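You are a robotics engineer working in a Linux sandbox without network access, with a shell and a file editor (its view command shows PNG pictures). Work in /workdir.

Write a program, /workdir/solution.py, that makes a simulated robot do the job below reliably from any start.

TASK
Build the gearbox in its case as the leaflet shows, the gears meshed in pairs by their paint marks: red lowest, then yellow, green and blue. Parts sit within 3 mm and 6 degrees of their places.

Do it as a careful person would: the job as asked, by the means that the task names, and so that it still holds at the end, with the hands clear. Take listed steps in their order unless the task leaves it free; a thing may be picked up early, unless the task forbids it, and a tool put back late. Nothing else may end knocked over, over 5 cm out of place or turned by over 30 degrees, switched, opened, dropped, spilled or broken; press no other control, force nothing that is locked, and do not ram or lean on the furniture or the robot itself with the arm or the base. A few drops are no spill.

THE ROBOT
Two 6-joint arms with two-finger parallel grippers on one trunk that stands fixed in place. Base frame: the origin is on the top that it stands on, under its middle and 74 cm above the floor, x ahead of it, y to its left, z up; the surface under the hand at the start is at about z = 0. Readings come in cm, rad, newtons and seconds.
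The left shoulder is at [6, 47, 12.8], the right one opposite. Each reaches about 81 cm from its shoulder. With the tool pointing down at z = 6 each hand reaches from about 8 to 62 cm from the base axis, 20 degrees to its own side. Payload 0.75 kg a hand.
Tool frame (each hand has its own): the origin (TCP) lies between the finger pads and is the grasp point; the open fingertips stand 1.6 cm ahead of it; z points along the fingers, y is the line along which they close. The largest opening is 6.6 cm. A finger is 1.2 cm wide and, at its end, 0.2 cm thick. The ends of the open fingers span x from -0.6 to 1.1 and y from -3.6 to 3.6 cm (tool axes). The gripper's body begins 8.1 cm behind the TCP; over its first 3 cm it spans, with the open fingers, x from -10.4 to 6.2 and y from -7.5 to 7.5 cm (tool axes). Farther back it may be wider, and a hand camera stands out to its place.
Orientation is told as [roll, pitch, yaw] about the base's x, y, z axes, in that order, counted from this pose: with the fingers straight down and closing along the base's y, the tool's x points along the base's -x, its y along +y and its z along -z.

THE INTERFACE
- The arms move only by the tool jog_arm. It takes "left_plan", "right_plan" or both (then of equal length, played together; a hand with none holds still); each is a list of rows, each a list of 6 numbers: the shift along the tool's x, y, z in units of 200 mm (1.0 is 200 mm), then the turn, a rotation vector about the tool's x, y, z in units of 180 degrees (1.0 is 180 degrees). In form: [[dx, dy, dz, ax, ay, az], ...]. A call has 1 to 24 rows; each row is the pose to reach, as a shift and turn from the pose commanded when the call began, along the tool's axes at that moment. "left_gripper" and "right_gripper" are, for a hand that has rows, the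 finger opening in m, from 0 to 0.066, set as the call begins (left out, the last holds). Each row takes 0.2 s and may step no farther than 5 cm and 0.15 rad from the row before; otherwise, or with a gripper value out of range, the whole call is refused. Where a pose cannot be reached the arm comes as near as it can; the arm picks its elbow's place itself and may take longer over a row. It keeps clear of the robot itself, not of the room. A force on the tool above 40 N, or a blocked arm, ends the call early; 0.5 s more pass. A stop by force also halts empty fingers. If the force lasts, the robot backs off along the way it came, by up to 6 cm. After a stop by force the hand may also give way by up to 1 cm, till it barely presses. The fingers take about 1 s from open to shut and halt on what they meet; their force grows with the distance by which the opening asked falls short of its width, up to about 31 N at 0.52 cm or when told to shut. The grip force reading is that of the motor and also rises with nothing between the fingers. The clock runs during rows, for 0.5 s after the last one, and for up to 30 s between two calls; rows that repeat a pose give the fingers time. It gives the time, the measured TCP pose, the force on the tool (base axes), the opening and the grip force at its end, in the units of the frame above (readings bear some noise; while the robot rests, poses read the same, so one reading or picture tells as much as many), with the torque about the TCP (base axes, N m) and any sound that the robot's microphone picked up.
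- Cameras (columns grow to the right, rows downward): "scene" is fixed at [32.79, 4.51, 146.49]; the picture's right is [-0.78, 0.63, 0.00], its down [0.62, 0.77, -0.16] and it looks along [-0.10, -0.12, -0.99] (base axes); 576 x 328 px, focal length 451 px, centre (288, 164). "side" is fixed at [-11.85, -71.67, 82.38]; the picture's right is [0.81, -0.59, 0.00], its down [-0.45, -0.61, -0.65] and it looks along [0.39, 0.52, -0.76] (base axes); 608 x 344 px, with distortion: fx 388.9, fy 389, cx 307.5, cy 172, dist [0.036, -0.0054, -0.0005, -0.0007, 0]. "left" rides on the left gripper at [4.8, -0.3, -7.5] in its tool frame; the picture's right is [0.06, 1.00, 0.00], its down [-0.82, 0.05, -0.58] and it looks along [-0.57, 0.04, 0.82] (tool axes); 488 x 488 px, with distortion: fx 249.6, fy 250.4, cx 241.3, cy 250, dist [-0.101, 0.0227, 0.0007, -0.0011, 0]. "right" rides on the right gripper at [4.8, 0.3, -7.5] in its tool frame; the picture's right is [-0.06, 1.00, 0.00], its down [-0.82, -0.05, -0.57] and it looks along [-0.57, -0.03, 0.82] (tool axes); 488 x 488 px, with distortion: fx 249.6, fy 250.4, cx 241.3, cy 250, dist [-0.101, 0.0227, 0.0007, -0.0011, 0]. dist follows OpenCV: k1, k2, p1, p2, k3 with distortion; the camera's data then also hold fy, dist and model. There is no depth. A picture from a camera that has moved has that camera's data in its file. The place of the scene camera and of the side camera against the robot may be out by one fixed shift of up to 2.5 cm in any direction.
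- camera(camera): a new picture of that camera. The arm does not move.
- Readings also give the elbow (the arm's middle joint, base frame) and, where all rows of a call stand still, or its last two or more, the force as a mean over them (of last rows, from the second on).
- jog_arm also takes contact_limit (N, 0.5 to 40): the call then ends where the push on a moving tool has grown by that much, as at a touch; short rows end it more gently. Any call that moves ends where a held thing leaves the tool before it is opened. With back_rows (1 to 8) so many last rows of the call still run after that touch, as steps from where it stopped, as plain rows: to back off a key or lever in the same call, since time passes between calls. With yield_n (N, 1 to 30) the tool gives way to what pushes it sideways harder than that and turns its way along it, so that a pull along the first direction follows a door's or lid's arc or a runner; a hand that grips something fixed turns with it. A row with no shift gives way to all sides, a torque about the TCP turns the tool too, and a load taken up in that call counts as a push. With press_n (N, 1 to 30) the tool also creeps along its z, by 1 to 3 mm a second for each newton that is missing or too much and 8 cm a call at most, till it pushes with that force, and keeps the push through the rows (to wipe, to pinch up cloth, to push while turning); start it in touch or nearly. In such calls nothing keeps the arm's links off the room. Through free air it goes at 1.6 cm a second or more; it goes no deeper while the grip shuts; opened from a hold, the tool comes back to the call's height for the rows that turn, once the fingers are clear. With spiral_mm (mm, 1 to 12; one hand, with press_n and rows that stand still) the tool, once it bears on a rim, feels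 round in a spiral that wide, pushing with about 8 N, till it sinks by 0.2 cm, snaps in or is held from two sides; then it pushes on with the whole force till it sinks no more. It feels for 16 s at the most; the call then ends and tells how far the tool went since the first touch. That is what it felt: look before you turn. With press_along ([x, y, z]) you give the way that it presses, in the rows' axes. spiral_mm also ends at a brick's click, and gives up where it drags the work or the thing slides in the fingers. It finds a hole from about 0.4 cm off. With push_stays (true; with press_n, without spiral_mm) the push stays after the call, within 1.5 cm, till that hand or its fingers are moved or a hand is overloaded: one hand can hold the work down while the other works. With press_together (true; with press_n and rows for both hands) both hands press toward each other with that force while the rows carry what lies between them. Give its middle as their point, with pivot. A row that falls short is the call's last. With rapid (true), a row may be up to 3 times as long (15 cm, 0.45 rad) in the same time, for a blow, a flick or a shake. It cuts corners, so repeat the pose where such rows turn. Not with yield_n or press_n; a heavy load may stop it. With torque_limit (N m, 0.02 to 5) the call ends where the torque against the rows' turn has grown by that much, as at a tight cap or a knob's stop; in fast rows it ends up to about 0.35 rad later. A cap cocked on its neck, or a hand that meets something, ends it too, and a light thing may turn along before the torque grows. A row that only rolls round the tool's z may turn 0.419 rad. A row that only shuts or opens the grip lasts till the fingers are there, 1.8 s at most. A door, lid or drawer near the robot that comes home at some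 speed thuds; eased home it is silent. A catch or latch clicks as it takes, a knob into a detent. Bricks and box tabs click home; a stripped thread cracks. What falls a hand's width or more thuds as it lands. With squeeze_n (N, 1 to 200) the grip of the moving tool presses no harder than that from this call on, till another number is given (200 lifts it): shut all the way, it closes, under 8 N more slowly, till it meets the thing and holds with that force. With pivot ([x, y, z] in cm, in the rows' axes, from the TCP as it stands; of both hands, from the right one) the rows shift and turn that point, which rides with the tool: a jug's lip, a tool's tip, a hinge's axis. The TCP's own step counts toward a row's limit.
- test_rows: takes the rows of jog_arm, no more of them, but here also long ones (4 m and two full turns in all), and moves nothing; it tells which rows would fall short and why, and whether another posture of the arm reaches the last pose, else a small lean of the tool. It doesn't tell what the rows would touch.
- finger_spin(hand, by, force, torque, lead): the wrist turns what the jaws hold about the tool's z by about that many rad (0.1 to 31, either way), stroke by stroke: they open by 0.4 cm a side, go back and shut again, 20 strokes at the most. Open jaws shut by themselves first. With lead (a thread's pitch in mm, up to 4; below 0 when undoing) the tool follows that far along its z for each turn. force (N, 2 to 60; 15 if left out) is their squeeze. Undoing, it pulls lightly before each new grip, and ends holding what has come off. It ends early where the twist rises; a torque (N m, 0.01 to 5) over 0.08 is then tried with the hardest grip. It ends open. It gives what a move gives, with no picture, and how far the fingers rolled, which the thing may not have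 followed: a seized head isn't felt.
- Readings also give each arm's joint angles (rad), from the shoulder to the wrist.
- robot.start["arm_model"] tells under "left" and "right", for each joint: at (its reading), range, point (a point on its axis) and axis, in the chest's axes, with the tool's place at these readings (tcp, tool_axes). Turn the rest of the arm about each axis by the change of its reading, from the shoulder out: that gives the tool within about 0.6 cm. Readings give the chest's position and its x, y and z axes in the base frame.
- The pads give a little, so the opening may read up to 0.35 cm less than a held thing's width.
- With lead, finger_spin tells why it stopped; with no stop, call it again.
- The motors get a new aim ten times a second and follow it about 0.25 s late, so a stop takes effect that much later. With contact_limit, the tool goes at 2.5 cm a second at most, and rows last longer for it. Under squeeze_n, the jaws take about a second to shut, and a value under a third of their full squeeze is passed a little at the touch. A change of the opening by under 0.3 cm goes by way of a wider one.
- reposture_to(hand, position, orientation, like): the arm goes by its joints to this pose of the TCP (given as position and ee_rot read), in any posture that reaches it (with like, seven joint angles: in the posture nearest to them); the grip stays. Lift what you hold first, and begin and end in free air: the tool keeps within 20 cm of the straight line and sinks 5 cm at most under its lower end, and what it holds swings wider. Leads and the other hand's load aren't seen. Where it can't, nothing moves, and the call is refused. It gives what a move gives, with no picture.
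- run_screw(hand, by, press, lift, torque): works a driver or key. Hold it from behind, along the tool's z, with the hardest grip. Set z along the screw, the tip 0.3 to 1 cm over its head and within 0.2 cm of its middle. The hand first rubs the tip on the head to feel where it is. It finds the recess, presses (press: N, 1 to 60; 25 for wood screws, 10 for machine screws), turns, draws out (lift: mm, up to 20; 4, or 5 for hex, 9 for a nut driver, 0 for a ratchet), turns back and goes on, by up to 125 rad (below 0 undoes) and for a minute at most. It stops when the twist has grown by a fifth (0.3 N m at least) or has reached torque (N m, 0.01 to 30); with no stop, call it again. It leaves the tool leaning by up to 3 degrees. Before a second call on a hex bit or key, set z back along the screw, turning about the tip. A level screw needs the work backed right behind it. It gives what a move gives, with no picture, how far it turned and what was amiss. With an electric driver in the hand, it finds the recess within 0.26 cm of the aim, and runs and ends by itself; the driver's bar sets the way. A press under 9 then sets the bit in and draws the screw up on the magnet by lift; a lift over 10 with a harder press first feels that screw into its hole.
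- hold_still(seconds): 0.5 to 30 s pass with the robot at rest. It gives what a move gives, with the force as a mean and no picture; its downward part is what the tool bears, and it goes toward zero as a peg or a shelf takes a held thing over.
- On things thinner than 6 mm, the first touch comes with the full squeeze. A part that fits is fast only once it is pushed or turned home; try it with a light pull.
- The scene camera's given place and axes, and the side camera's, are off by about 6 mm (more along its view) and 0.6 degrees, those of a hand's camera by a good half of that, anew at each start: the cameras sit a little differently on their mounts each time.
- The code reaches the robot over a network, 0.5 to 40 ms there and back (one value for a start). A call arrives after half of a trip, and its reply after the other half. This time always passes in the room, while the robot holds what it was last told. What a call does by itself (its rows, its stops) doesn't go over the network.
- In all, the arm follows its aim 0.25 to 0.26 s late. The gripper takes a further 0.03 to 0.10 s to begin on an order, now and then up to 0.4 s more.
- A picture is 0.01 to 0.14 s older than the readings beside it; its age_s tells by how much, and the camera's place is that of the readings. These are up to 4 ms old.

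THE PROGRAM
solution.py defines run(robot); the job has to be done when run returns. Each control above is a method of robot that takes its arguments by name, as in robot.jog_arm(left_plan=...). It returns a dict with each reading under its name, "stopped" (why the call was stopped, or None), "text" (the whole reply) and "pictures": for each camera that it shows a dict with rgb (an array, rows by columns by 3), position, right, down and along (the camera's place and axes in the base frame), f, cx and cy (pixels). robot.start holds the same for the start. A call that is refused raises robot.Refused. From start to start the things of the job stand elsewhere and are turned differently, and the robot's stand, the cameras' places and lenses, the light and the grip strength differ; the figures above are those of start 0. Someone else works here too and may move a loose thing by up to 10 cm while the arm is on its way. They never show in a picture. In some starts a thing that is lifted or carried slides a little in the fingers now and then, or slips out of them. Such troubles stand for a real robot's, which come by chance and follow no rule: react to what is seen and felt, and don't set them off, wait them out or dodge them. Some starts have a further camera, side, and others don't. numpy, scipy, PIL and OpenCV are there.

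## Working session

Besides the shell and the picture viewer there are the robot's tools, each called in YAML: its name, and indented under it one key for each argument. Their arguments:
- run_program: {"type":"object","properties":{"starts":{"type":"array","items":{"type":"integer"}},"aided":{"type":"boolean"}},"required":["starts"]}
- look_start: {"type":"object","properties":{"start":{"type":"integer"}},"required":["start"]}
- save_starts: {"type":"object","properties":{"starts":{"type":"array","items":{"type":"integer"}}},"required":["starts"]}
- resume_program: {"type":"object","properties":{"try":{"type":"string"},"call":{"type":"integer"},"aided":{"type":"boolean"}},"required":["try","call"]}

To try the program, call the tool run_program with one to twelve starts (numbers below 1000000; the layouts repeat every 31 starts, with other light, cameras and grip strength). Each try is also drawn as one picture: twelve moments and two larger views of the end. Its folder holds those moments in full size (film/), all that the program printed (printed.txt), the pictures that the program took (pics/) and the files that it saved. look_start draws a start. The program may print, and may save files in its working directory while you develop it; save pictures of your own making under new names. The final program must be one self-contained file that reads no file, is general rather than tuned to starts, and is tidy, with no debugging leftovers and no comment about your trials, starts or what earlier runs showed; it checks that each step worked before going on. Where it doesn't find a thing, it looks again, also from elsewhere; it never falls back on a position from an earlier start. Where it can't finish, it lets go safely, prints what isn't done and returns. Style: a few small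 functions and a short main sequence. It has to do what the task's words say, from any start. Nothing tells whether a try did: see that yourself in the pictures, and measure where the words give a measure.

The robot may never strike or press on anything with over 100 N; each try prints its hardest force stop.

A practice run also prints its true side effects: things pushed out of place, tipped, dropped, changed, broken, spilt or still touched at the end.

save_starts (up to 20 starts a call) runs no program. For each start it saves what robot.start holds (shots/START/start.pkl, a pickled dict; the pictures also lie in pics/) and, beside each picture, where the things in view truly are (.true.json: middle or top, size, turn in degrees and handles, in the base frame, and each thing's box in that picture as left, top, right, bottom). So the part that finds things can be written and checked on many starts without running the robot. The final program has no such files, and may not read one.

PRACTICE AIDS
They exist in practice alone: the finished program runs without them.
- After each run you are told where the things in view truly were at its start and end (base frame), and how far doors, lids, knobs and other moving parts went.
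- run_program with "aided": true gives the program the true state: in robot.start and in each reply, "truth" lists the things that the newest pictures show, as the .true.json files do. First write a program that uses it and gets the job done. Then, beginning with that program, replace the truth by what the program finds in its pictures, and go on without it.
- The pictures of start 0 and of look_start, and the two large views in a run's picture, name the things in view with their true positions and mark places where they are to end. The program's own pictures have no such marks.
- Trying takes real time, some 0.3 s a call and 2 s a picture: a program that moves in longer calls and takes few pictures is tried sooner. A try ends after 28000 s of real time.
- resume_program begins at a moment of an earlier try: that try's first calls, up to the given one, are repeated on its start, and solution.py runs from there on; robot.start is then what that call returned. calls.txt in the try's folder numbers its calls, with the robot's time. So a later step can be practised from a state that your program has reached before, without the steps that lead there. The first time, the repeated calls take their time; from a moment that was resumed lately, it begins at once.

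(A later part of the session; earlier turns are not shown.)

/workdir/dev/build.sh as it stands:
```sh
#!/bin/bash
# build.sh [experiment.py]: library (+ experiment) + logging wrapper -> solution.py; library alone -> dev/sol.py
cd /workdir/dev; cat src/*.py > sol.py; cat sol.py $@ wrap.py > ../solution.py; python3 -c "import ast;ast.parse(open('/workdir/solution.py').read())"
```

```bash
cd /workdir/dev; cat src/60_plan.py src/70_bench.py
```

```text
# ---------------------------------------------------------------- planning

LINE_OF_SIGHT = np.linspace([1.3, 0, -1], [4.8, 0, -7.5], 20)


def post(arm, inward, radius, height, lean=0.0):
    """A pose round the arm's own shoulder, inward being the bearing toward the other arm."""
    bearing = -inward * np.sign(arm.shoulder[1])
    return flat(*arm.shoulder[:2], bearing) @ shift([radius, 0, height]) @ hand(0.0, lean)


def hand_points(width):
    """Points over the outside of the hand at this opening, in the tool's frame."""
    points = []
    for back in (0, 0.6, 1.4, 2.4, 3.6, 4.5, 5.3, 6.1, 7.0):
        half, thick = min(0.5 + 0.5 * back, 3.0), min(0.2 + 0.56 * back, 3.0)
        points += [(max(0.25 - 0.05 * back, 0) + x * half, side * (width / 2 + y * thick), 1.6 - back)
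                   for x in (-1, 0, 1) for y in (0.1, 1) for side in (1, -1)]
    for x0, x1, half, z in ((-3.4, 2.6, 7.7, -8.1), (-1.6, 1.7, 1.0, -7.1), (3.9, 6.3, 1.3, -6.9), (-10.6, -6, 2.3, -9.4)):
        points += itertools.product(np.linspace(x0, x1, int(x1 - x0) + 1), np.linspace(-half, half, int(2 * half) + 1), [z])
    return np.vstack([points] + [4 * spokes(16) - back * Z for back in (13, 16, 19, 22)])


def column(place, radius, top, hollow=-np.inf):
    """An obstacle (a function that tells how far points are from it): an upright cylinder or tube."""
    def gap(x, y, z):
        away = np.sqrt((x - float(place[0])) ** 2 + (y - float(place[1])) ** 2)
        return np.maximum(np.maximum(hollow - away, away - float(radius)), z - float(top))
    return gap


def columns(pose, solids):
    tops = apply(pose, np.array(solids)[:, :3])
    return [column(top, radius, top[2]) for top, (*_, radius) in zip(tops, solids)]


def wall(case):
    """The case's wall as an obstacle."""
    corners = apply(case, np.c_[RIM, RIM[:, 0]]) - case[:3, 3]
    bearings, radii = heading(corners.T), norm(RIM, axis=1)

    def gap(x, y, z):
        x, y = x - float(case[0, 3]), y - float(case[1, 3])
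        beside = np.sqrt(x * x + y * y) - np.interp(np.arctan2(y, x), bearings, radii, period=2 * np.pi)
        return np.maximum(np.abs(beside) - 0.45, z - RIM_TOP)
    return gap


def tent(pose):
    """The leaflet, folded like a tent, as an obstacle."""
    def gap(x, y, z):
        ahead, aside = (a * x + b * y + c for a, b, _, c in inv(pose)[:2].tolist())
        slope = (np.abs(ahead - 15) - 15.6) * float(np.sin(LEAFLET_SLOPE)) + z * float(np.cos(LEAFLET_SLOPE))
        return np.maximum(np.maximum(slope, z - 27), np.abs(aside) - 21.4)
    return gap


def gaps(poses, points, obstacles):
    """For each pose, how far the nearest of the tool's points is from the table and from each obstacle."""
    x, y, z = np.moveaxis(apply(poses, points), -1, 0).astype(np.float32, "C")
    return np.stack([z.min(-1)] + [gap(x, y, z).min(-1) for gap in obstacles], -1)


def pose_costs(arm, poses, points, obstacles, least=0.0, lift=0.0):
    """How cramped each pose is; infinite where the hand cannot reach it and rise from it, or does more than graze."""
    slack = np.minimum(arm.slack(poses), arm.slack(shift(lift * Z) @ poses))
    cost = np.full(slack.shape, np.inf)
    room = gaps(poses[slack > 0], points, obstacles) - least
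    nearness = 2 * np.exp(-2 * np.abs(room[:, 1:])).sum(-1) - 40 * np.minimum(room, 0).sum(-1)
    cost[slack > 0] = np.where(room.min(-1) > -0.35, nearness, np.inf)
    return cost + np.exp(-8 * np.abs(slack))


def cheapest(cost):
    return np.unravel_index(np.argmin(cost), cost.shape)


def joint_path(arm, stations, step):
    """Rows along straight joint moves through the stations."""
    path = []
    for a, b in zip(stations, stations[1:]):
        poses = arm.forward(np.linspace(a, b, 11))
        moves = between(poses[:-1], poses[1:])
        count = int(10 * max(norm(moves[:, :3], axis=1).max() / step, norm(moves[:, 3:], axis=1).max() / 0.11)) + 1
        path += list(np.linspace(a, b, count + 1)[1:]) + [b]


def raised(arm, pose, by):
    """A pose that much higher, drawn in toward the shoulder as far as the reach demands."""
    inward = (arm.shoulder - pose[:3, 3]) * [1, 1, 0]
    poses = shift(by * Z + np.linspace(0, 0.4, 21)[:, None] * inward) @ pose
    return poses[np.argmax(np.minimum(arm.slack(poses), -0.04))]


def rise(arm, by):
    """Takes the hand straight up."""
    heights = np.linspace(0, by, int(by) + 2)[1:]
    arm.follow(arm.inverse(np.array([raised(arm, arm.pose, height) for height in heights])))


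def travel(arm, goal, obstacles):
    """Goes to the goal by the lowest way that keeps clear of the obstacles."""
    carried = [apply(arm.held, arm.part.points() - droop * arm.load[2, :3]) for droop in (0, 1.5) if arm.part]
    points = np.vstack([hand_points(arm.width), *carried])
    ends = np.array([arm.pose, goal])
    needed = np.minimum(gaps(ends, points, obstacles).min(0) - 0.15, 1.5)
    best = (-np.inf, None)
    rises = sorted(itertools.product((0, 3, 6, 10, 15, 21), repeat=2), key=sum)
    for detour, heights in itertools.product((0, 0.3, 0.5, 0.7), rises):
        ways = [raised(arm, flat(*chance.normal(0, detour * by, 2)) @ end, by) for end, by in zip(ends, heights) if by]
        stations = [arm.pose, *ways, goal]
        path = joint_path(arm, arm.inverse(np.array(stations)), 2.5 if arm.part else 3.3)
        spare = np.min(gaps(arm.forward(np.vstack([path, (path[1:] + path[:-1]) / 2])), points, obstacles) - needed)
        if spare > best[0] and all(arm.slack(way) > -0.05 for way in ways):
            best = spare, path
        if best[0] >= 0:
            break
    if best[0] < -0.7:
        raise Trouble("there is no clear way for the arm")
    arm.follow(best[1])


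def viewpoint(arm, target, distance, obstacles, yaw, spread=0.0):
    """A clear pose from which the hand's camera looks down on the target, about that far off and at that yaw."""
    yaws, leans, rays, extras = np.meshgrid(yaw + np.arange(-5, 6) * 0.3, np.arange(-3, 4) * 0.2,
                                            (0.15, 0.3, 0.5), (0, 3, 7, 12, 20), indexing="ij")
    sight = np.stack([-np.sin(rays), 0 * rays, np.cos(rays)], -1)
    poses = shift(target) @ hand(yaws, leans) @ shift(-arm.mount[:3, 3] - (distance + extras)[..., None] * sight)
    cost = 2 * (rays - leans) ** 2 + 0.7 * np.abs(yaws - yaw) + 0.08 * extras + spread * rays + 0.7 * np.abs(leans)
    cost[arm.slack(poses) < 0.02] = np.inf
    for batch in np.array_split(np.argsort(cost, axis=None), 20):
        options = poses.reshape(-1, 4, 4)[batch]
        total = cost.flat[batch] + pose_costs(arm, options, hand_points(6.6), obstacles, least=1.5)
        if np.isfinite(total.min()):
            return options[total.argmin()]
    raise Trouble("there is no place to look from")


# ---------------------------------------------------------------- the workplace

HOVER, PRESS = 1.1, 0.6
UNKNOWN_THINGS = column([0, 0], 200, 15)
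CALIBRATION_VIEWS = ((0, 27), (0.9, 20), (1.8, 24), (2.7, 19), (0.2, 17), (-0.9, 24), (-1.8, 19), (-2.7, 22))
SURVEY_POSTS = np.array([(bearing, 21, 29, 0) for bearing in (-0.3, 0.3, 0.9, 1.5)]
                        + [(bearing, 37, 30, 0) for bearing in (1.35, 1.0, 0.65, 0.3, -0.05)]
                        + [(bearing, 49, 30, -0.22) for bearing in (0, 0.3, 0.55, 0.8, 1.1)])


class Bench:
    """The arms, and what is known of the things before them."""

    def __init__(self, robot):
        self.robot, self.arms = robot, [Arm(robot, side) for side in ("left", "right")]
        self.busy = self.arms[0]
        self.fixtures = [column([0, 0], 6, 100), column([-10, 0], 9, 100)]
        self.fixtures += [column(arm.shoulder, *size) for arm in self.arms for size in ((11.5, 8.2), (9.5, 19))]
        self.case, self.places, self.holders, self.built = None, {}, {}, []

    def home(self, part):
        return self.case @ flat(*part.axis, z=part.seat)

    def over_case(self):
        return column(self.case[:3, 3], 10, 9)

    def obstacles(self, but=None):
        found = self.fixtures + ([] if self.places else [UNKNOWN_THINGS])
        for part, pose in self.holders.items():
            found += columns(pose, part.holder.solids)
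        for part, pose in self.places.items():
            sideways = norm(pose[:2, 2])
            for x, y, top, radius in part.solids if part is not but else ():
                ends = apply(pose, [[x, y, z] for z in np.linspace(top, 0, int(1 + sideways * top / 2))])
                found += [column(end, radius, end[2] + sideways * radius) for end in ends]
        return found

    def park(self, arm):
        rest = post(arm, 0.1, 26, 24)
        if norm((arm.pose - rest)[:3, 3]) > 3:
            travel(arm, rest, self.obstacles())

    def go(self, arm, goal):
        """Takes an arm to a pose, once the other is out of its way."""
        self.park(self.arms[arm is self.arms[0]])
        self.busy = arm
        travel(arm, goal, self.obstacles())

    def look_at(self, place, sights, distance):
        """Pictures of targets, each at its own yaw, by the arm that is nearest to the place and as far as it gets there."""
        arm, views = min(self.arms, key=lambda arm: norm(arm.shoulder - place)), []
        for target, yaw in sorted(sights, key=lambda sight: wrap(sight[1] - heading(place - arm.shoulder))):
            with suppress(Trouble):
                self.go(arm, viewpoint(arm, target, distance, self.obstacles(), yaw))
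                arm.grip(6.6)
                views.append(arm.look())
        return views


def calibrate(bench):
    """Finds the case and, by looking at it from many sides, where the hands and their cameras truly are."""
    for arm in bench.arms:
        bench.park(arm)
    scene = View(bench.robot.camera(camera="scene")["pictures"]["scene"])
    rough = search_outline(scene, polyline(np.insert([*RIM, RIM[0]], 2, RIM_TOP, 1), 0.3), [35, 0], 40, 0.3, np.arange(-np.pi, np.pi, 0.08))[1]
    case, sightings = None, []
    for arm in sorted(bench.arms, key=lambda arm: norm(arm.shoulder - rough[:3, 3])):
        for roll, distance in CALIBRATION_VIEWS:
            middle = apply(rough if case is None else case, [1, 0, RIM_TOP])
            bench.go(arm, viewpoint(arm, middle, distance, bench.obstacles(), heading(middle - arm.shoulder) + roll, spread=2))
            view = arm.look()
            pose, points, holes = match_bolt_holes(dark_holes(view, middle, 18), case)
            if len(points) >= (7 if case is None else 5):
                sightings.append(Sighting(view, points, view.project(holes)))
                case = adjust(bench.arms, pose if case is None else case, sightings, 5)
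    views = {arm: [sighting.view for sighting in sightings if sighting.view.arm is arm] for arm in bench.arms}
    if min(map(len, views.values())) < 4:
        raise Trouble("the case was not found")
    for reach in (3, 1.5):
        matches = [Match(sighting.view, case, CASE_OUTLINE, reach) for sighting in sightings]
        case = adjust(bench.arms, case, matches + [FingerMatch(own, 4 * reach) for own in views.values()], 0.4)
    for arm in bench.arms:
        arm.white = white_of(views[arm], case)
    bench.case = case
    bench.fixtures += [wall(case), *columns(case, CASE_SOLIDS)]


def look_around(bench):
    """Pictures of the whole table, each time from somewhat different places."""
    views = []
    for arm in bench.arms:
        arm.grip(6.6)
        for place in SURVEY_POSTS + chance.uniform(-1, 1, 4) * [0.08, 1, 0, 0]:
            bench.go(arm, post(arm, *place))
            views.append(arm.look())
    return views


def right_way_round(bench, pose):
    """Tells the lying drum's ends apart by their pins, of which the foot has the longer; and whether both showed."""
    ends, excess = [pose, pose @ END_FOR_END], [0, 0]
    for k, end in enumerate(ends):
        for view in bench.look_at(pose[:3, 3], [(apply(end, 19 * Z), heading(-end[:3, 2]))], 10):
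            likeness, end = best_pose([view], [DRUM_DISC], end, [0.4 * X, 0.4 * Y])
            sharpness, tip = best_pose([view], [DRUM_TIP], end @ shift(0.15 * Z), [0.3 * end[:3, 2]])
            excess[k] = (between(end, tip)[2] - 0.15) * (min(likeness, sharpness) > 0.45)
    return ends[np.argmin(excess)], np.prod(excess) < 0


def seek(bench, part, places):
    """Looks from all sides at one place after another, and again at a doubtful find; tells whether the part showed."""
    for place in places:
        for caution in (0.12, 0):
            views = bench.look_at(place, [(place - 6 * spoke, heading(spoke)) for spoke in spokes(7)], 25)
            likeness, pose = find_part(views, part, place, bench.home(part), bench.places)
            if likeness > part.sure + caution:
                bench.places[part] = pose
                return True
            if likeness < part.sure - 0.15:
                break
            place = apply(pose, part.points()).mean(0)
    return False


def survey(bench, sought=None):
    """Looks over the whole table, and then closely for the sought part and for any that did not show."""
    views = look_around(bench)
    if not bench.places:
        bench.fixtures.append(tent(find_leaflet(views, bench.case)))
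    bench.places = find_parts(views, [part for part in PARTS + EMPTY_BLOCKS if part not in bench.built], bench.places)
    bench.holders = {part: pose for part, pose in bench.places.items() if part.holder} | bench.holders
    bench.places.update({part: bench.home(part) for part in bench.built})
    for part in PARTS:
        if part is sought or part not in bench.places:
            hints = [bench.places.pop(part)[:3, 3]] if part in bench.places else []
            seek(bench, part, [*hints, *strays(views, bench.obstacles() + [bench.over_case()])])


@dataclass
class Move:
    """A way to carry a part: the arm, which lean, the grasp in the part's frame, and the part's first and last pose."""
    cost: float
    arm: Arm
    lean: int
    grasp: np.ndarray
    start: np.ndarray
    goal: np.ndarray


def opening(part):
    return min(2 * part.radius + (2.2 if part.holder or part is DRUM else 1.2), 6.6)


def best_move(bench, part, place, goal, lift):
    """The least cramped move from a place to a goal; a round part may turn about the upright on its way."""
    corner = 0.5 * (np.cos(LEANS) + np.abs(np.sin(LEANS)) - 1)
    pinches = shift((part.pinch + corner)[:, None] * Z) @ hand(0, LEANS) @ shift(-PINCH)
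    grips = np.array([flat(*grip) for grip in part.grips])
    turns_freely = part is not PLATE and goal[2, 2] > 0.9
    ends = turn(2, YAWS) if turns_freely else grips
    linked = np.zeros((len(grips), len(ends))) if turns_freely else np.where(np.eye(len(grips)), 0, np.inf)
    picks, puts, obstacles = place @ grips[:, None] @ pinches, goal @ ends[:, None] @ pinches, bench.obstacles(part)
    jaws, moves = np.vstack([hand_points(opening(part)), hand_points(2 * part.radius)[:12], LINE_OF_SIGHT]), []
    overhang = 3 * (norm(part.grips[:, None, :2] - part.solids[:, :2].mean(0), axis=2) > 3.5) * (goal[2, 3] > RIM_TOP)
    for arm in bench.arms:
        pick = pose_costs(arm, picks, jaws, obstacles, lift=3.5) + 5 * np.abs(picks[..., 2, 1]) + overhang
        put = pose_costs(arm, puts, hand_points(2 * part.radius + 0.7), obstacles, lift=lift)
        outstretched = np.maximum(1.15 - arm.inverse(shift(lift * Z) @ puts)[..., 2], 0)
        put += (15 if part.height > 5 else 4) * outstretched ** 2
        first, last = arm.inverse(picks)[:, None, :, 5], arm.inverse(puts)[..., 5]
        cost = pick[:, None] + put + linked[..., None] + part.lean_costs + 0.1 * (np.abs(first) + np.abs(first - last))
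        cost[..., LEANS < (-0.65 if part.height > 5 else -1)] = np.inf
        grip, end, lean = cheapest(cost)
        moves.append(Move(cost.min(), arm, lean, grips[grip] @ pinches[lean], place, goal @ ends[end] @ inv(grips[grip])))
    return min(moves, key=lambda move: move.cost)


def free_spots(bench, part, pose, count):
    """Some poses on the table, within both arms' reach, where the part has room; on its side if it is so now."""
    spots = shift(chance.uniform([12, -25, 0], [42, 25, 0], (400, 3))) @ turn(2, chance.uniform(-np.pi, np.pi, 400))
    if lies(pose):
        spots = spots @ shift(part.radius * Z - pose[:3, 3]) @ pose
    room = gaps(spots, part.points(), bench.obstacles(part) + [bench.over_case()])[:, 1:].min(1)
    return spots[np.argsort(-np.minimum(room, 4))[:count]]


def handiest(bench, arm, goals, lift):
    """The one of these poses of the held part that cramps the hand least."""
    poses = goals @ inv(arm.held)
    cost = pose_costs(arm, poses, hand_points(arm.width + 0.7), bench.obstacles(), -PRESS * (arm.part in WASHERS), lift)
    if np.isinf(cost.min()):
        raise Trouble("it cannot be put there as it is held")
    return goals[np.argmin(cost + 0.1 * np.abs(arm.inverse(poses)[:, 5] - arm.joints[5]))]


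def plan(bench, part):
    """The move that takes a part home, or else to a place from where it can be taken home; and whether it goes home."""
    place, home, lift = bench.places[part], bench.home(part), part.entry - part.seat + HOVER + 0.2
    place, known = right_way_round(bench, place) if part is DRUM and lies(place) else (place, True)
    direct = best_move(bench, part, place, home, lift)
    direct.cost += 0 if known else 100
    options, detour = [(direct.cost, direct)], 15 if part is DRUM and not lies(place) else 4
    for spot in free_spots(bench, part, place, 30) if direct.cost > detour + 3 and not part.holder else ():
        onward = best_move(bench, part, spot, home, lift)
        for end in [np.eye(4)] + [END_FOR_END] * bool(lies(place)):
            relay = best_move(bench, part, place @ end, spot @ end, 3.5)
            options.append((detour + relay.cost + onward.cost, relay))
    cost, move = min(options, key=lambda option: option[0])
    if np.isinf(cost):
        raise Trouble("no hand can take it to its place")
    return move, move is direct
```

```bash
cd /workdir/dev; cat src/80_work.py; cat spy.py; cat wrap.py; cat x_drop.py
```

```text
# ---------------------------------------------------------------- handling

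ROUGHLY, CLOSELY, PLUMB = np.array([[0.25, 0.25, 0.4], [0.13, 0.13, 0.17], [0.12, 0.12, 0.45]])
DRUM_SAG = np.array([0, -0.016, -0.007, 0, 0, 0])
BACKDROPS = {SHAFTS[0]: (*INPUT_AXIS, 5.2), SHAFTS[1]: (-5.0, -2.4, 2.5)}


def locate(view, part, pose, reach, tilt=0.0):
    """Corrects a part's pose across the line of sight and, from its apparent size, along it; also gives its likeness."""
    mark, side = apply(pose, part.faces[0].points.mean(0)), view.tool[:3, 1]
    sight = unit(mark - view.pose[:3, 3])
    shifts = [0.8 * sight, min(reach, 0.8) * side, reach * np.cross(side, sight)]
    turns = [{DRUM: 1.6, PLATE: 0.2}.get(part, 0) * pose[:3, 2], tilt * side]
    turns += [0.1 * np.cross(side, Z)] if tilt and part is not DRUM else []
    likeness, found = best_pose([view], part.faces, pose, shifts, turns, mark, tries=500 if tilt or part is DRUM else 300)
    return likeness, found @ turn(2, -between(pose, found)[5] * (part is DRUM))


def track(views, part, pose):
    """Locates a part in the newest of these views; the height of a shaft's small top takes them all."""
    if part not in SHAFTS:
        return locate(views[-1], part, pose, 0.8)
    _, pose = best_pose(views, part.faces, pose, [0.8 * X, 0.8 * Y, 0.3 * Z * (len(views) > 1)])
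    return best_pose(views[-1:], part.faces, pose, [0.1 * X, 0.1 * Y])


def measure(view, part, pose):
    """Locates a part that may have slid or pivoted between the fingers."""
    if part in SHAFTS:
        return best_pose([view], part.faces, pose, [3 * pose[:3, 2], 0.15 * view.tool[:3, 1]])
    fits = [locate(view, part, pose, 1.5 if part is DRUM else 0.5, tilt) for tilt in (0, 0.3, 0.9)]
    doubts = [0, 0.005 if part in BEARINGS else 0.015, 0.2 if part in WASHERS else 0.06]
    if part in WASHERS:
        fits[0] = best_pose([view], part.faces, pose, 0.5 * pose[:3, :2].T)
    return fits[np.argmax([likeness - doubt for (likeness, _), doubt in zip(fits, doubts)])]


def gauge(arm):
    """Measures how the part lies in the fingers now; tells whether it showed there."""
    view = arm.look()
    likeness, pose = measure(view, arm.part, view.tool @ arm.held)
    if likeness > arm.part.sure:
        arm.held = inv(view.tool) @ pose
    return likeness > arm.part.sure


def check_hold(arm):
    if abs(arm.width + 0.08 - 2 * arm.part.radius) > 0.4 or not gauge(arm):
        raise Trouble("it is not in the fingers as it should be")


def check_plumb(bench, arm, hover):
    """Holds a shaft's foot before a backdrop that sets it off, and sees where it hangs."""
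    backdrop = apply(bench.case, BACKDROPS[arm.part])
    sight = hover[:3, 3] - apply(hover @ inv(arm.held), arm.mount[:3, 3])
    foot = backdrop + sight * (hover[2, 3] + 1.5 - backdrop[2]) / sight[2] + 0.7 * unit(sight * [1, 1, 0])
    bench.go(arm, shift(foot - hover[:3, 3]) @ hover @ inv(arm.held))
    view = arm.look()
    pose, side = view.tool @ arm.held, view.tool[:3, 1]
    _, pose = best_pose([view], [*arm.part.faces, foot_edge(arm.part.radius)], pose, [0.5 * Z, 0.1 * side],
                        [0.12 * side, 0.015 * np.cross(side, Z)], apply(view.tool, PINCH), tries=200)
    arm.held = inv(view.tool) @ pose


def case_drift(bench, view):
    """How far off the case appears from where the hand is now."""
    likeness, case = best_pose([view], [BOLT_RIMS], bench.case, [0.6 * X, 0.6 * Y])
    return (case - bench.case)[:3, 3] * (likeness > 0.6)


def is_home(bench, part, pose):
    """Whether the part, at this pose, is on its axis, all the way down and level."""
    marks = part.solids[:, :3] * [1, 1, 0]
    errors = (apply(pose, marks) - apply(bench.home(part), marks)) * [0.5, 0.5, 0.7 if part in GEARS + WASHERS else 1]
    return norm(errors, axis=1).max() + part.radius * norm(pose[:2, 2]) * (part in BEARINGS) < 0.5 and norm(pose[:2, 2]) < 0.1


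def check_place(bench, view, part, goal):
    """Sees that the part stayed in its place once it was let go, and how a bearing came to rest."""
    found = measure(view, part, goal) if part in BEARINGS else best_pose([view], part.faces[:1], goal, [0.2 * X, 0.2 * Y])
    likeness, bench.places[part] = found
    if likeness < 0.35:
        raise Trouble("it is not to be seen in its place")


def close_on(bench, arm, part):
    """Shuts the fingers, which square the part and centre it between them."""
    arm.grip(0)
    if arm.width < (2 * part.radius - 0.25 if part.height > 5 else 0.5):
        part.pinch -= 0.12 * (arm.width < 0.5)
        arm.grip(opening(part))
        raise Trouble("the fingers did not close on its middle")
    held = inv(arm.pose) @ bench.places.pop(part)
    arm.part, arm.held = part, shift(PINCH) @ twist(np.r_[0, 0, 0, held[1, 2] * np.cross(Y, held[:3, 2])]) @ shift(-PINCH) @ held
    if part is not PLATE:
        arm.held[1, 3] = 0
    if part is DRUM:
        arm.sag = arm.sag + DRUM_SAG


def let_go(bench, arm, place):
    bench.places[arm.part], arm.part = place, None
    arm.grip(arm.width + 0.8)


def pick(bench, part, move):
    """Comes down on the part in steps, seeing after each that it is still there, and lifts it."""
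    arm, bench.places[part], views = move.arm, move.start, []
    bench.go(arm, raised(arm, move.start @ move.grasp, 5))
    arm.grip(opening(part))
    for above in (part.height - part.pinch + 1.0, 0, 0, 0):
        views.append(arm.look())
        likeness, bench.places[part] = track(views, part, bench.places[part])
        if likeness < part.sure:
            part.lean_costs[move.lean] += len(views) > 1  # something may hide it from this side
            raise Trouble("it is no longer to be seen where it was")
        goal = bench.places[part] @ move.grasp
        if norm((goal - arm.pose)[:3, 3]) < 0.3:
            break
        arm.settle(shift(above * Z) @ goal, ROUGHLY if above else CLOSELY)
    for _ in range(3 * (part in WASHERS)):
        if (goal - arm.pose)[2, 3] < PRESS - 0.15:
            arm.nudge(-0.6 * PRESS * Z, 0.4)
    close_on(bench, arm, part)
    rise(arm, 5 if part in SHAFTS else 4)
    check_hold(arm)


def sink(arm, goal, patience):
    """Lowers the held part till it is borne, stirring and twisting it where it catches."""
    aimed = lowest = height = arm.load[2, 3]
    entry, stuck = aimed - HOVER, 0
    tippy, pace = arm.part in (*SHAFTS, *WASHERS, DRUM), 0.22 if arm.part in (*BEARINGS, *WASHERS) else 0.4
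    while lowest > goal[2] - 0.3 and stuck < (1 if height < goal[2] + 0.25 else patience):
        entering = lowest > entry - 0.5
        drop = min(pace if entering else 1.0, aimed - max(lowest - (0.7 if entering and tippy else 1.3), goal[2] - 0.9))
        step = np.r_[np.clip(goal - arm.load[:3, 3], -0.3, 0.3)[:2] * 0.4 * entering, -drop]
        swing = (0.015 if arm.part is PLATE else 0.06) * min(stuck, 3)
        arm.nudge(step, 0.33 + 0.1 * stuck, swing)
        height, aimed = arm.load[2, 3], aimed - drop
        stuck = stuck + 1 if height > max(lowest - 0.15, aimed + 0.5) else 0
        lowest = min(lowest, height)
    arm.relax()


def ease_in(arm, goal):
    """Slides a bearing that has tipped into its pocket toward its low side; tells whether it is in far enough to be let go."""
    low_side = arm.load[:3, 2] * [1, 1, 0]
    if norm(low_side) > 0.06:
        for drop in (0, 0.7, 0.5):
            arm.nudge(0.25 * unit(low_side) - drop * Z, 0.33)
        arm.relax()
        gauge(arm)
    return arm.load[2, 3] < goal[2, 3] + 0.42 and norm(arm.load[:2, 2]) < 0.2


def set_down(bench, arm, goal):
    bench.go(arm, raised(arm, goal @ inv(arm.held), 4))
    arm.settle(shift(HOVER * Z) @ goal @ inv(arm.held), ROUGHLY)
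    sink(arm, goal[:3, 3] - Z, 1)
    let_go(bench, arm, goal)
    rise(arm, 4)
    if lies(goal):
        del bench.places[DRUM]  # it may roll, so it is looked for anew


def next_offset(part, offset, tipped):
    """Where to try next: a flat part that caught has tipped away from the edge that it met."""
    if part.height < 5 and part is not PLATE and norm(tipped[:2]) > 0.06:
        return offset + (0.13 if part in BEARINGS else -0.13) * unit(tipped * [1, 1, 0])
    return apply(turn(2, 2.4), np.hypot(norm(offset), 0.15) * unit(offset) if offset.any() else 0.03 * X)


def fit(bench, arm, part):
    """Feels the held part onto its shaft or into its pocket, and lets go once it is all the way down."""
    lift, in_pocket = part.entry - part.seat + HOVER, part in (*BEARINGS, DRUM, PLATE)
    offset = np.zeros(3)
    for _ in range(1 if part in WASHERS else 10 if part.height > 5 else 5):  # a washer that caught may have pivoted unseen
        goal = handiest(bench, arm, bench.home(part) @ turn(2, YAWS * (part is not PLATE)), lift)
        hover = shift(lift * Z) @ goal
        bench.go(arm, raised(arm, hover @ inv(arm.held), 2))
        check_hold(arm)
        if part in SHAFTS:
            check_plumb(bench, arm, hover)
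        if part is DRUM:
            goal, hover = shift(case_drift(bench, arm.look())) @ [goal, hover]
        arm.settle(shift(offset) @ hover @ inv(arm.held), PLUMB, arm.held[:3, 3])
        sink(arm, goal[:3, 3] + offset, 4)
        upright = arm.held[:3, 2]
        if in_pocket:
            gauge(arm)
        if is_home(bench, part, arm.load) or part in BEARINGS and ease_in(arm, goal):
            let_go(bench, arm, goal)
            rise(arm, lift + 0.5)
            return check_place(bench, arm.look(), part, goal)
        rise(arm, max(hover[2, 3] + 0.5 - arm.load[2, 3], 1))
        check_hold(arm)
        offset = next_offset(part, offset, arm.pose[:3, :3] @ (arm.held[:3, 2] - upright))
    raise Trouble("it does not go home")


def back_off(bench, part):
    """After a mishap, takes the hand up from the work and feels whether it still holds the part."""
    arm = bench.busy
    part.may_be_home = norm((bench.places.pop(part, arm.load) - bench.home(part))[:2, 3]) < 1
    with suppress(Trouble):
        arm.grip(0 if arm.part else max(arm.width, 2 * part.radius))
    if arm.width < 0.5:
        arm.part = None
    with suppress(Trouble):
        rise(arm, max(19 - arm.pose[2, 3], 0))


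def empty_hand(bench):
    """Puts what the hand still holds on the table; a flat part that sits askew in the fingers rights itself there."""
    arm = bench.busy
    if arm.part:
        lean = np.arctan2(arm.held[0, 2], -arm.held[2, 2]) * (arm.part.height < 5)
        arm.held = shift(PINCH) @ turn(1, lean - np.clip(lean, -0.4, 0.4)) @ shift(-PINCH) @ arm.held
        hover = handiest(bench, arm, shift(HOVER * Z) @ free_spots(bench, arm.part, arm.load, 100), 2.5)
        set_down(bench, arm, shift(-HOVER * Z) @ hover)


def search(bench, part):
    """Looks for a lost part under the hand, then in the case, then all over the table; tells whether it showed."""
    if not seek(bench, part, [bench.busy.pose[:3, 3] * [1, 1, 0], apply(bench.case, [1, 0, 4])]):
        survey(bench, part)
    return part in bench.places


def install(bench, part):
    """Takes one step after another, from wherever the part is, till it is home."""
    for _ in range(12):
        try:
            empty_hand(bench)
            if part not in bench.places and not any(search(bench, part) for _ in range(2)):
                break
            if is_home(bench, part, bench.places[part]):
                return bench.built.append(part)
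            move, goes_home = plan(bench, part)
            pick(bench, part, move)
            if goes_home:
                part.lean_costs[move.lean] += 1  # if it has to be done again, then rather another way
                fit(bench, move.arm, part)
            else:
                set_down(bench, move.arm, move.goal)
        except Trouble as trouble:
            print(f"The {part.name}: {trouble}.")
            back_off(bench, part)
    raise Trouble(f"the {part.name} could not be fitted")


def run(robot):
    bench = Bench(robot)
    try:
        calibrate(bench)
        survey(bench)
        for part in PARTS:
            install(bench, part)
        print("The gearbox is built.")
    except Trouble as trouble:
        print(f"Stopped, as {trouble}. Not built in:", ", ".join(part.name for part in PARTS if part not in bench.built))
    with suppress(Trouble):
        empty_hand(bench)
        for arm in bench.arms:
            bench.park(arm)


# ---- development logging (wrappers only)
def _ab(n): return ''.join(w[0] for w in n.replace('marked ', '').split())
_S = dict(bench=None, part=None, stage='')
def _say(*a): print(f"[{ROBOT.n} {getattr(ROBOT, 'last', {}).get('clock', 0):.0f}s]", *a)
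def _true(part=None):
    t = ROBOT.truth((part or _S['part']).name)
    return f"T{t['centre']} tilt {t['tilt']} z{t['foot_top_z']}" if t else ''
def _spy(name, after=None, before=None, owner=None, stage=None):
    f = getattr(owner, name) if owner else globals()[name]
    def g(*a, **k):
        old = _S['stage']; _S['stage'] = stage or old
        if before: before(*a, **k)
        try: r = f(*a, **k)
        finally: _S['stage'] = old
        if after: after(r, *a, **k)
        return r
    setattr(owner, name, g) if owner else globals().__setitem__(name, g)
def _state():
    b = _S['bench']
    return dict(case=b.case, arms=[dict(offsets=a.offsets.copy(), mount_error=a.mount_error.copy(), white=a.white, sag=a.sag.copy(), aim=a.aim.copy(), held=a.held) for a in b.arms],
                places={p.name: q for p, q in b.places.items()}, holders={p.name: q for p, q in b.holders.items()}, built=[p.name for p in b.built], leaflet=_S.get('leaflet'))
def _install(b, p):
    _S.update(part=p, bench=b); ROBOT.tag(begin=p.name, state=_state()); _say('=====', p.name, _true())
_spy('calibrate', lambda r, b: _say('case', b.case[:2, 3]), lambda b: _S.update(bench=b), stage='case')
_spy('seek', stage='close'); _spy('right_way_round', lambda r, b, p: _say('drum', r[0][:3, 3], r[0][:3, 2], r[1], _true(DRUM)), stage='ends'); _spy('look_around', stage='survey'); _spy('pick', stage='hover'); _spy('close_on', stage='closed'); _spy('fit', stage='fit')
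_spy('find_leaflet', lambda r, *a: _S.update(leaflet=r))
_spy('look', lambda r, arm: ROBOT.tag(tag=_S['stage'] if arm.part or _S['stage'] != 'fit' else 'after', part=_S['part'] and _S['part'].name, state=_state()), owner=Arm)
_spy('install', lambda r, b, p: _say('DONE', _ab(p.name), _true()), _install)
_spy('find_part', lambda r, v, p, c, h, o: _say('find', _ab(p.name), 'at', c, len(v), '%.2f' % r[0], *([r[1][:3, 3], r[1][:3, 2]] if r[0] else []), _true(p)))
_spy('survey', lambda r, b, *a: _say('stock; off:', [(_ab(p.name), b.places[p][:3, 3] if p in b.places else None) for p in PARTS if p not in b.places or ROBOT.truth(p.name) and norm(b.places[p][:2, 3] - ROBOT.truth(p.name)['centre'][:2]) > (4.5 if p is PLATE else 1.8)]))
_spy('plan', lambda r, *a: _say('plan', r[0].arm.side, 'lean %.1f roll %.1f cost %.1f' % (np.arcsin(r[0].grasp[2, 0]), r[0].arm.inverse(r[0].goal @ r[0].grasp)[5], r[0].cost), 'home' if r[1] else 'RELAY'))
def _bp(r, views, faces, pose, shifts, turns=(), centre=None, tries=0):
    if _S['stage'] in ('hover', 'closed', 'fit', 'plumb', 'ends'):
        c = pose[:3, 3] if centre is None else centre; F = shift(c) @ turn(2, heading(views[0].tool[:3, 1]) - np.pi / 2)
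        d = between(F, r[1] @ inv(pose) @ F); print('      see', _S['stage'], round(r[0], 2), d[:3], d[3:] if norm(d[3:]) > 1e-4 else '')
_spy('best_pose', _bp); _spy('check_plumb', stage='plumb')
_spy('settle', lambda r, arm, goal, within, point=PINCH: _say('  settle', ROBOT.n - _S['n'] - 1, apply(arm.pose, point) - apply(goal, point), _true()), lambda *a, **k: _S.update(n=ROBOT.n), Arm)
_spy('stir', lambda r, arm, *a: arm.part and _S.setdefault('zs', []).append((arm.pose @ arm.held)[2, 3]), owner=Arm)
_spy('grip', lambda r, arm, w: w == 0 and _say('  closed', arm.width, _true()), owner=Arm)
_spy('sink', lambda r, arm, goal, *a: _say('  sink', np.array(_S['zs']) - goal[2], _true()), lambda *a: _S.update(zs=[]))
class _Abort(Exception): pass
def _eh(b, p):
    _S[p] = _S.get(p, 0) + 1
    if _S[p] >= 6: raise _Abort()
_spy('back_off', None, _eh)


class Logged:
    def __init__(s, robot):
        s.robot, s.start, s.Refused, s.log, s.n = robot, robot.start, robot.Refused, [dict(call='start', r=robot.start)], 0
        s.last = robot.start
    def __getattr__(s, name):
        def call(**kw):
            r = getattr(s.robot, name)(**kw); s.n += 1
            s.log.append(dict(call=name, kw=kw, r=r))
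            if name != 'camera': s.last = r
            return r
        return call
    def tag(s, **kw): s.log[-1].update(kw)
    def truth(s, name):
        for l in s.log[::-1]:
            for t in l['r'].get('truth', []):
                if t['name'] == name: return t
_run = run
def run(robot):
    import pickle
    global ROBOT
    np.set_printoptions(precision=2, suppress=True, linewidth=200)
    ROBOT = Logged(robot)
    import contextlib
    try:
        with open('out.txt', 'w') as f, contextlib.redirect_stdout(f): _run(ROBOT)
    except _Abort: pass
    finally: pickle.dump(ROBOT.log, open('log.pkl', 'wb'))


def run(robot):
    bench = Bench(robot); calibrate(bench); survey(bench)
    rng = np.random.default_rng(int(abs(robot.start['left_position'][0]) * 1000))
    for part in PARTS[:2]: install(bench, part)
    for part in PARTS[2:4]:
        _S['part'] = part
        try:
            move, _ = plan(bench, part); pick(bench, part, move); arm = move.arm
            k, follow = rng.integers(1, 9), arm.follow
            def dropping(path):
                follow(path[:k]); arm.send(path[k - 1:k + 5] - arm.offsets + arm.sag, **{arm.side + '_gripper': 0.025})
            arm.follow = dropping
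            try: bench.go(arm, raised(arm, move.goal @ move.grasp, 6.5))
            finally: del arm.follow; arm.part = None
        except Trouble as t: print(t)
        back_off(bench, part)
        _install(bench, part)
        _S['stage'] = 'close'
        place = bench.busy.pose[:3, 3] * [1, 1, 0]
        bench.look_at(place, [(place - 6 * spoke, heading(spoke)) for spoke in spokes(7)], 25)
        _say('dropped', place, _true(part))
```

```bash
cd /workdir/dev; ./build.sh spy.py; rm -rf /tmp/src_039; cp -r src /tmp/src_039; df -h /workdir | tail -1; du -sh /workdir/runs
```

```text
/dev/vda        252G   27G   55G  34% /
21G	/workdir/runs
```

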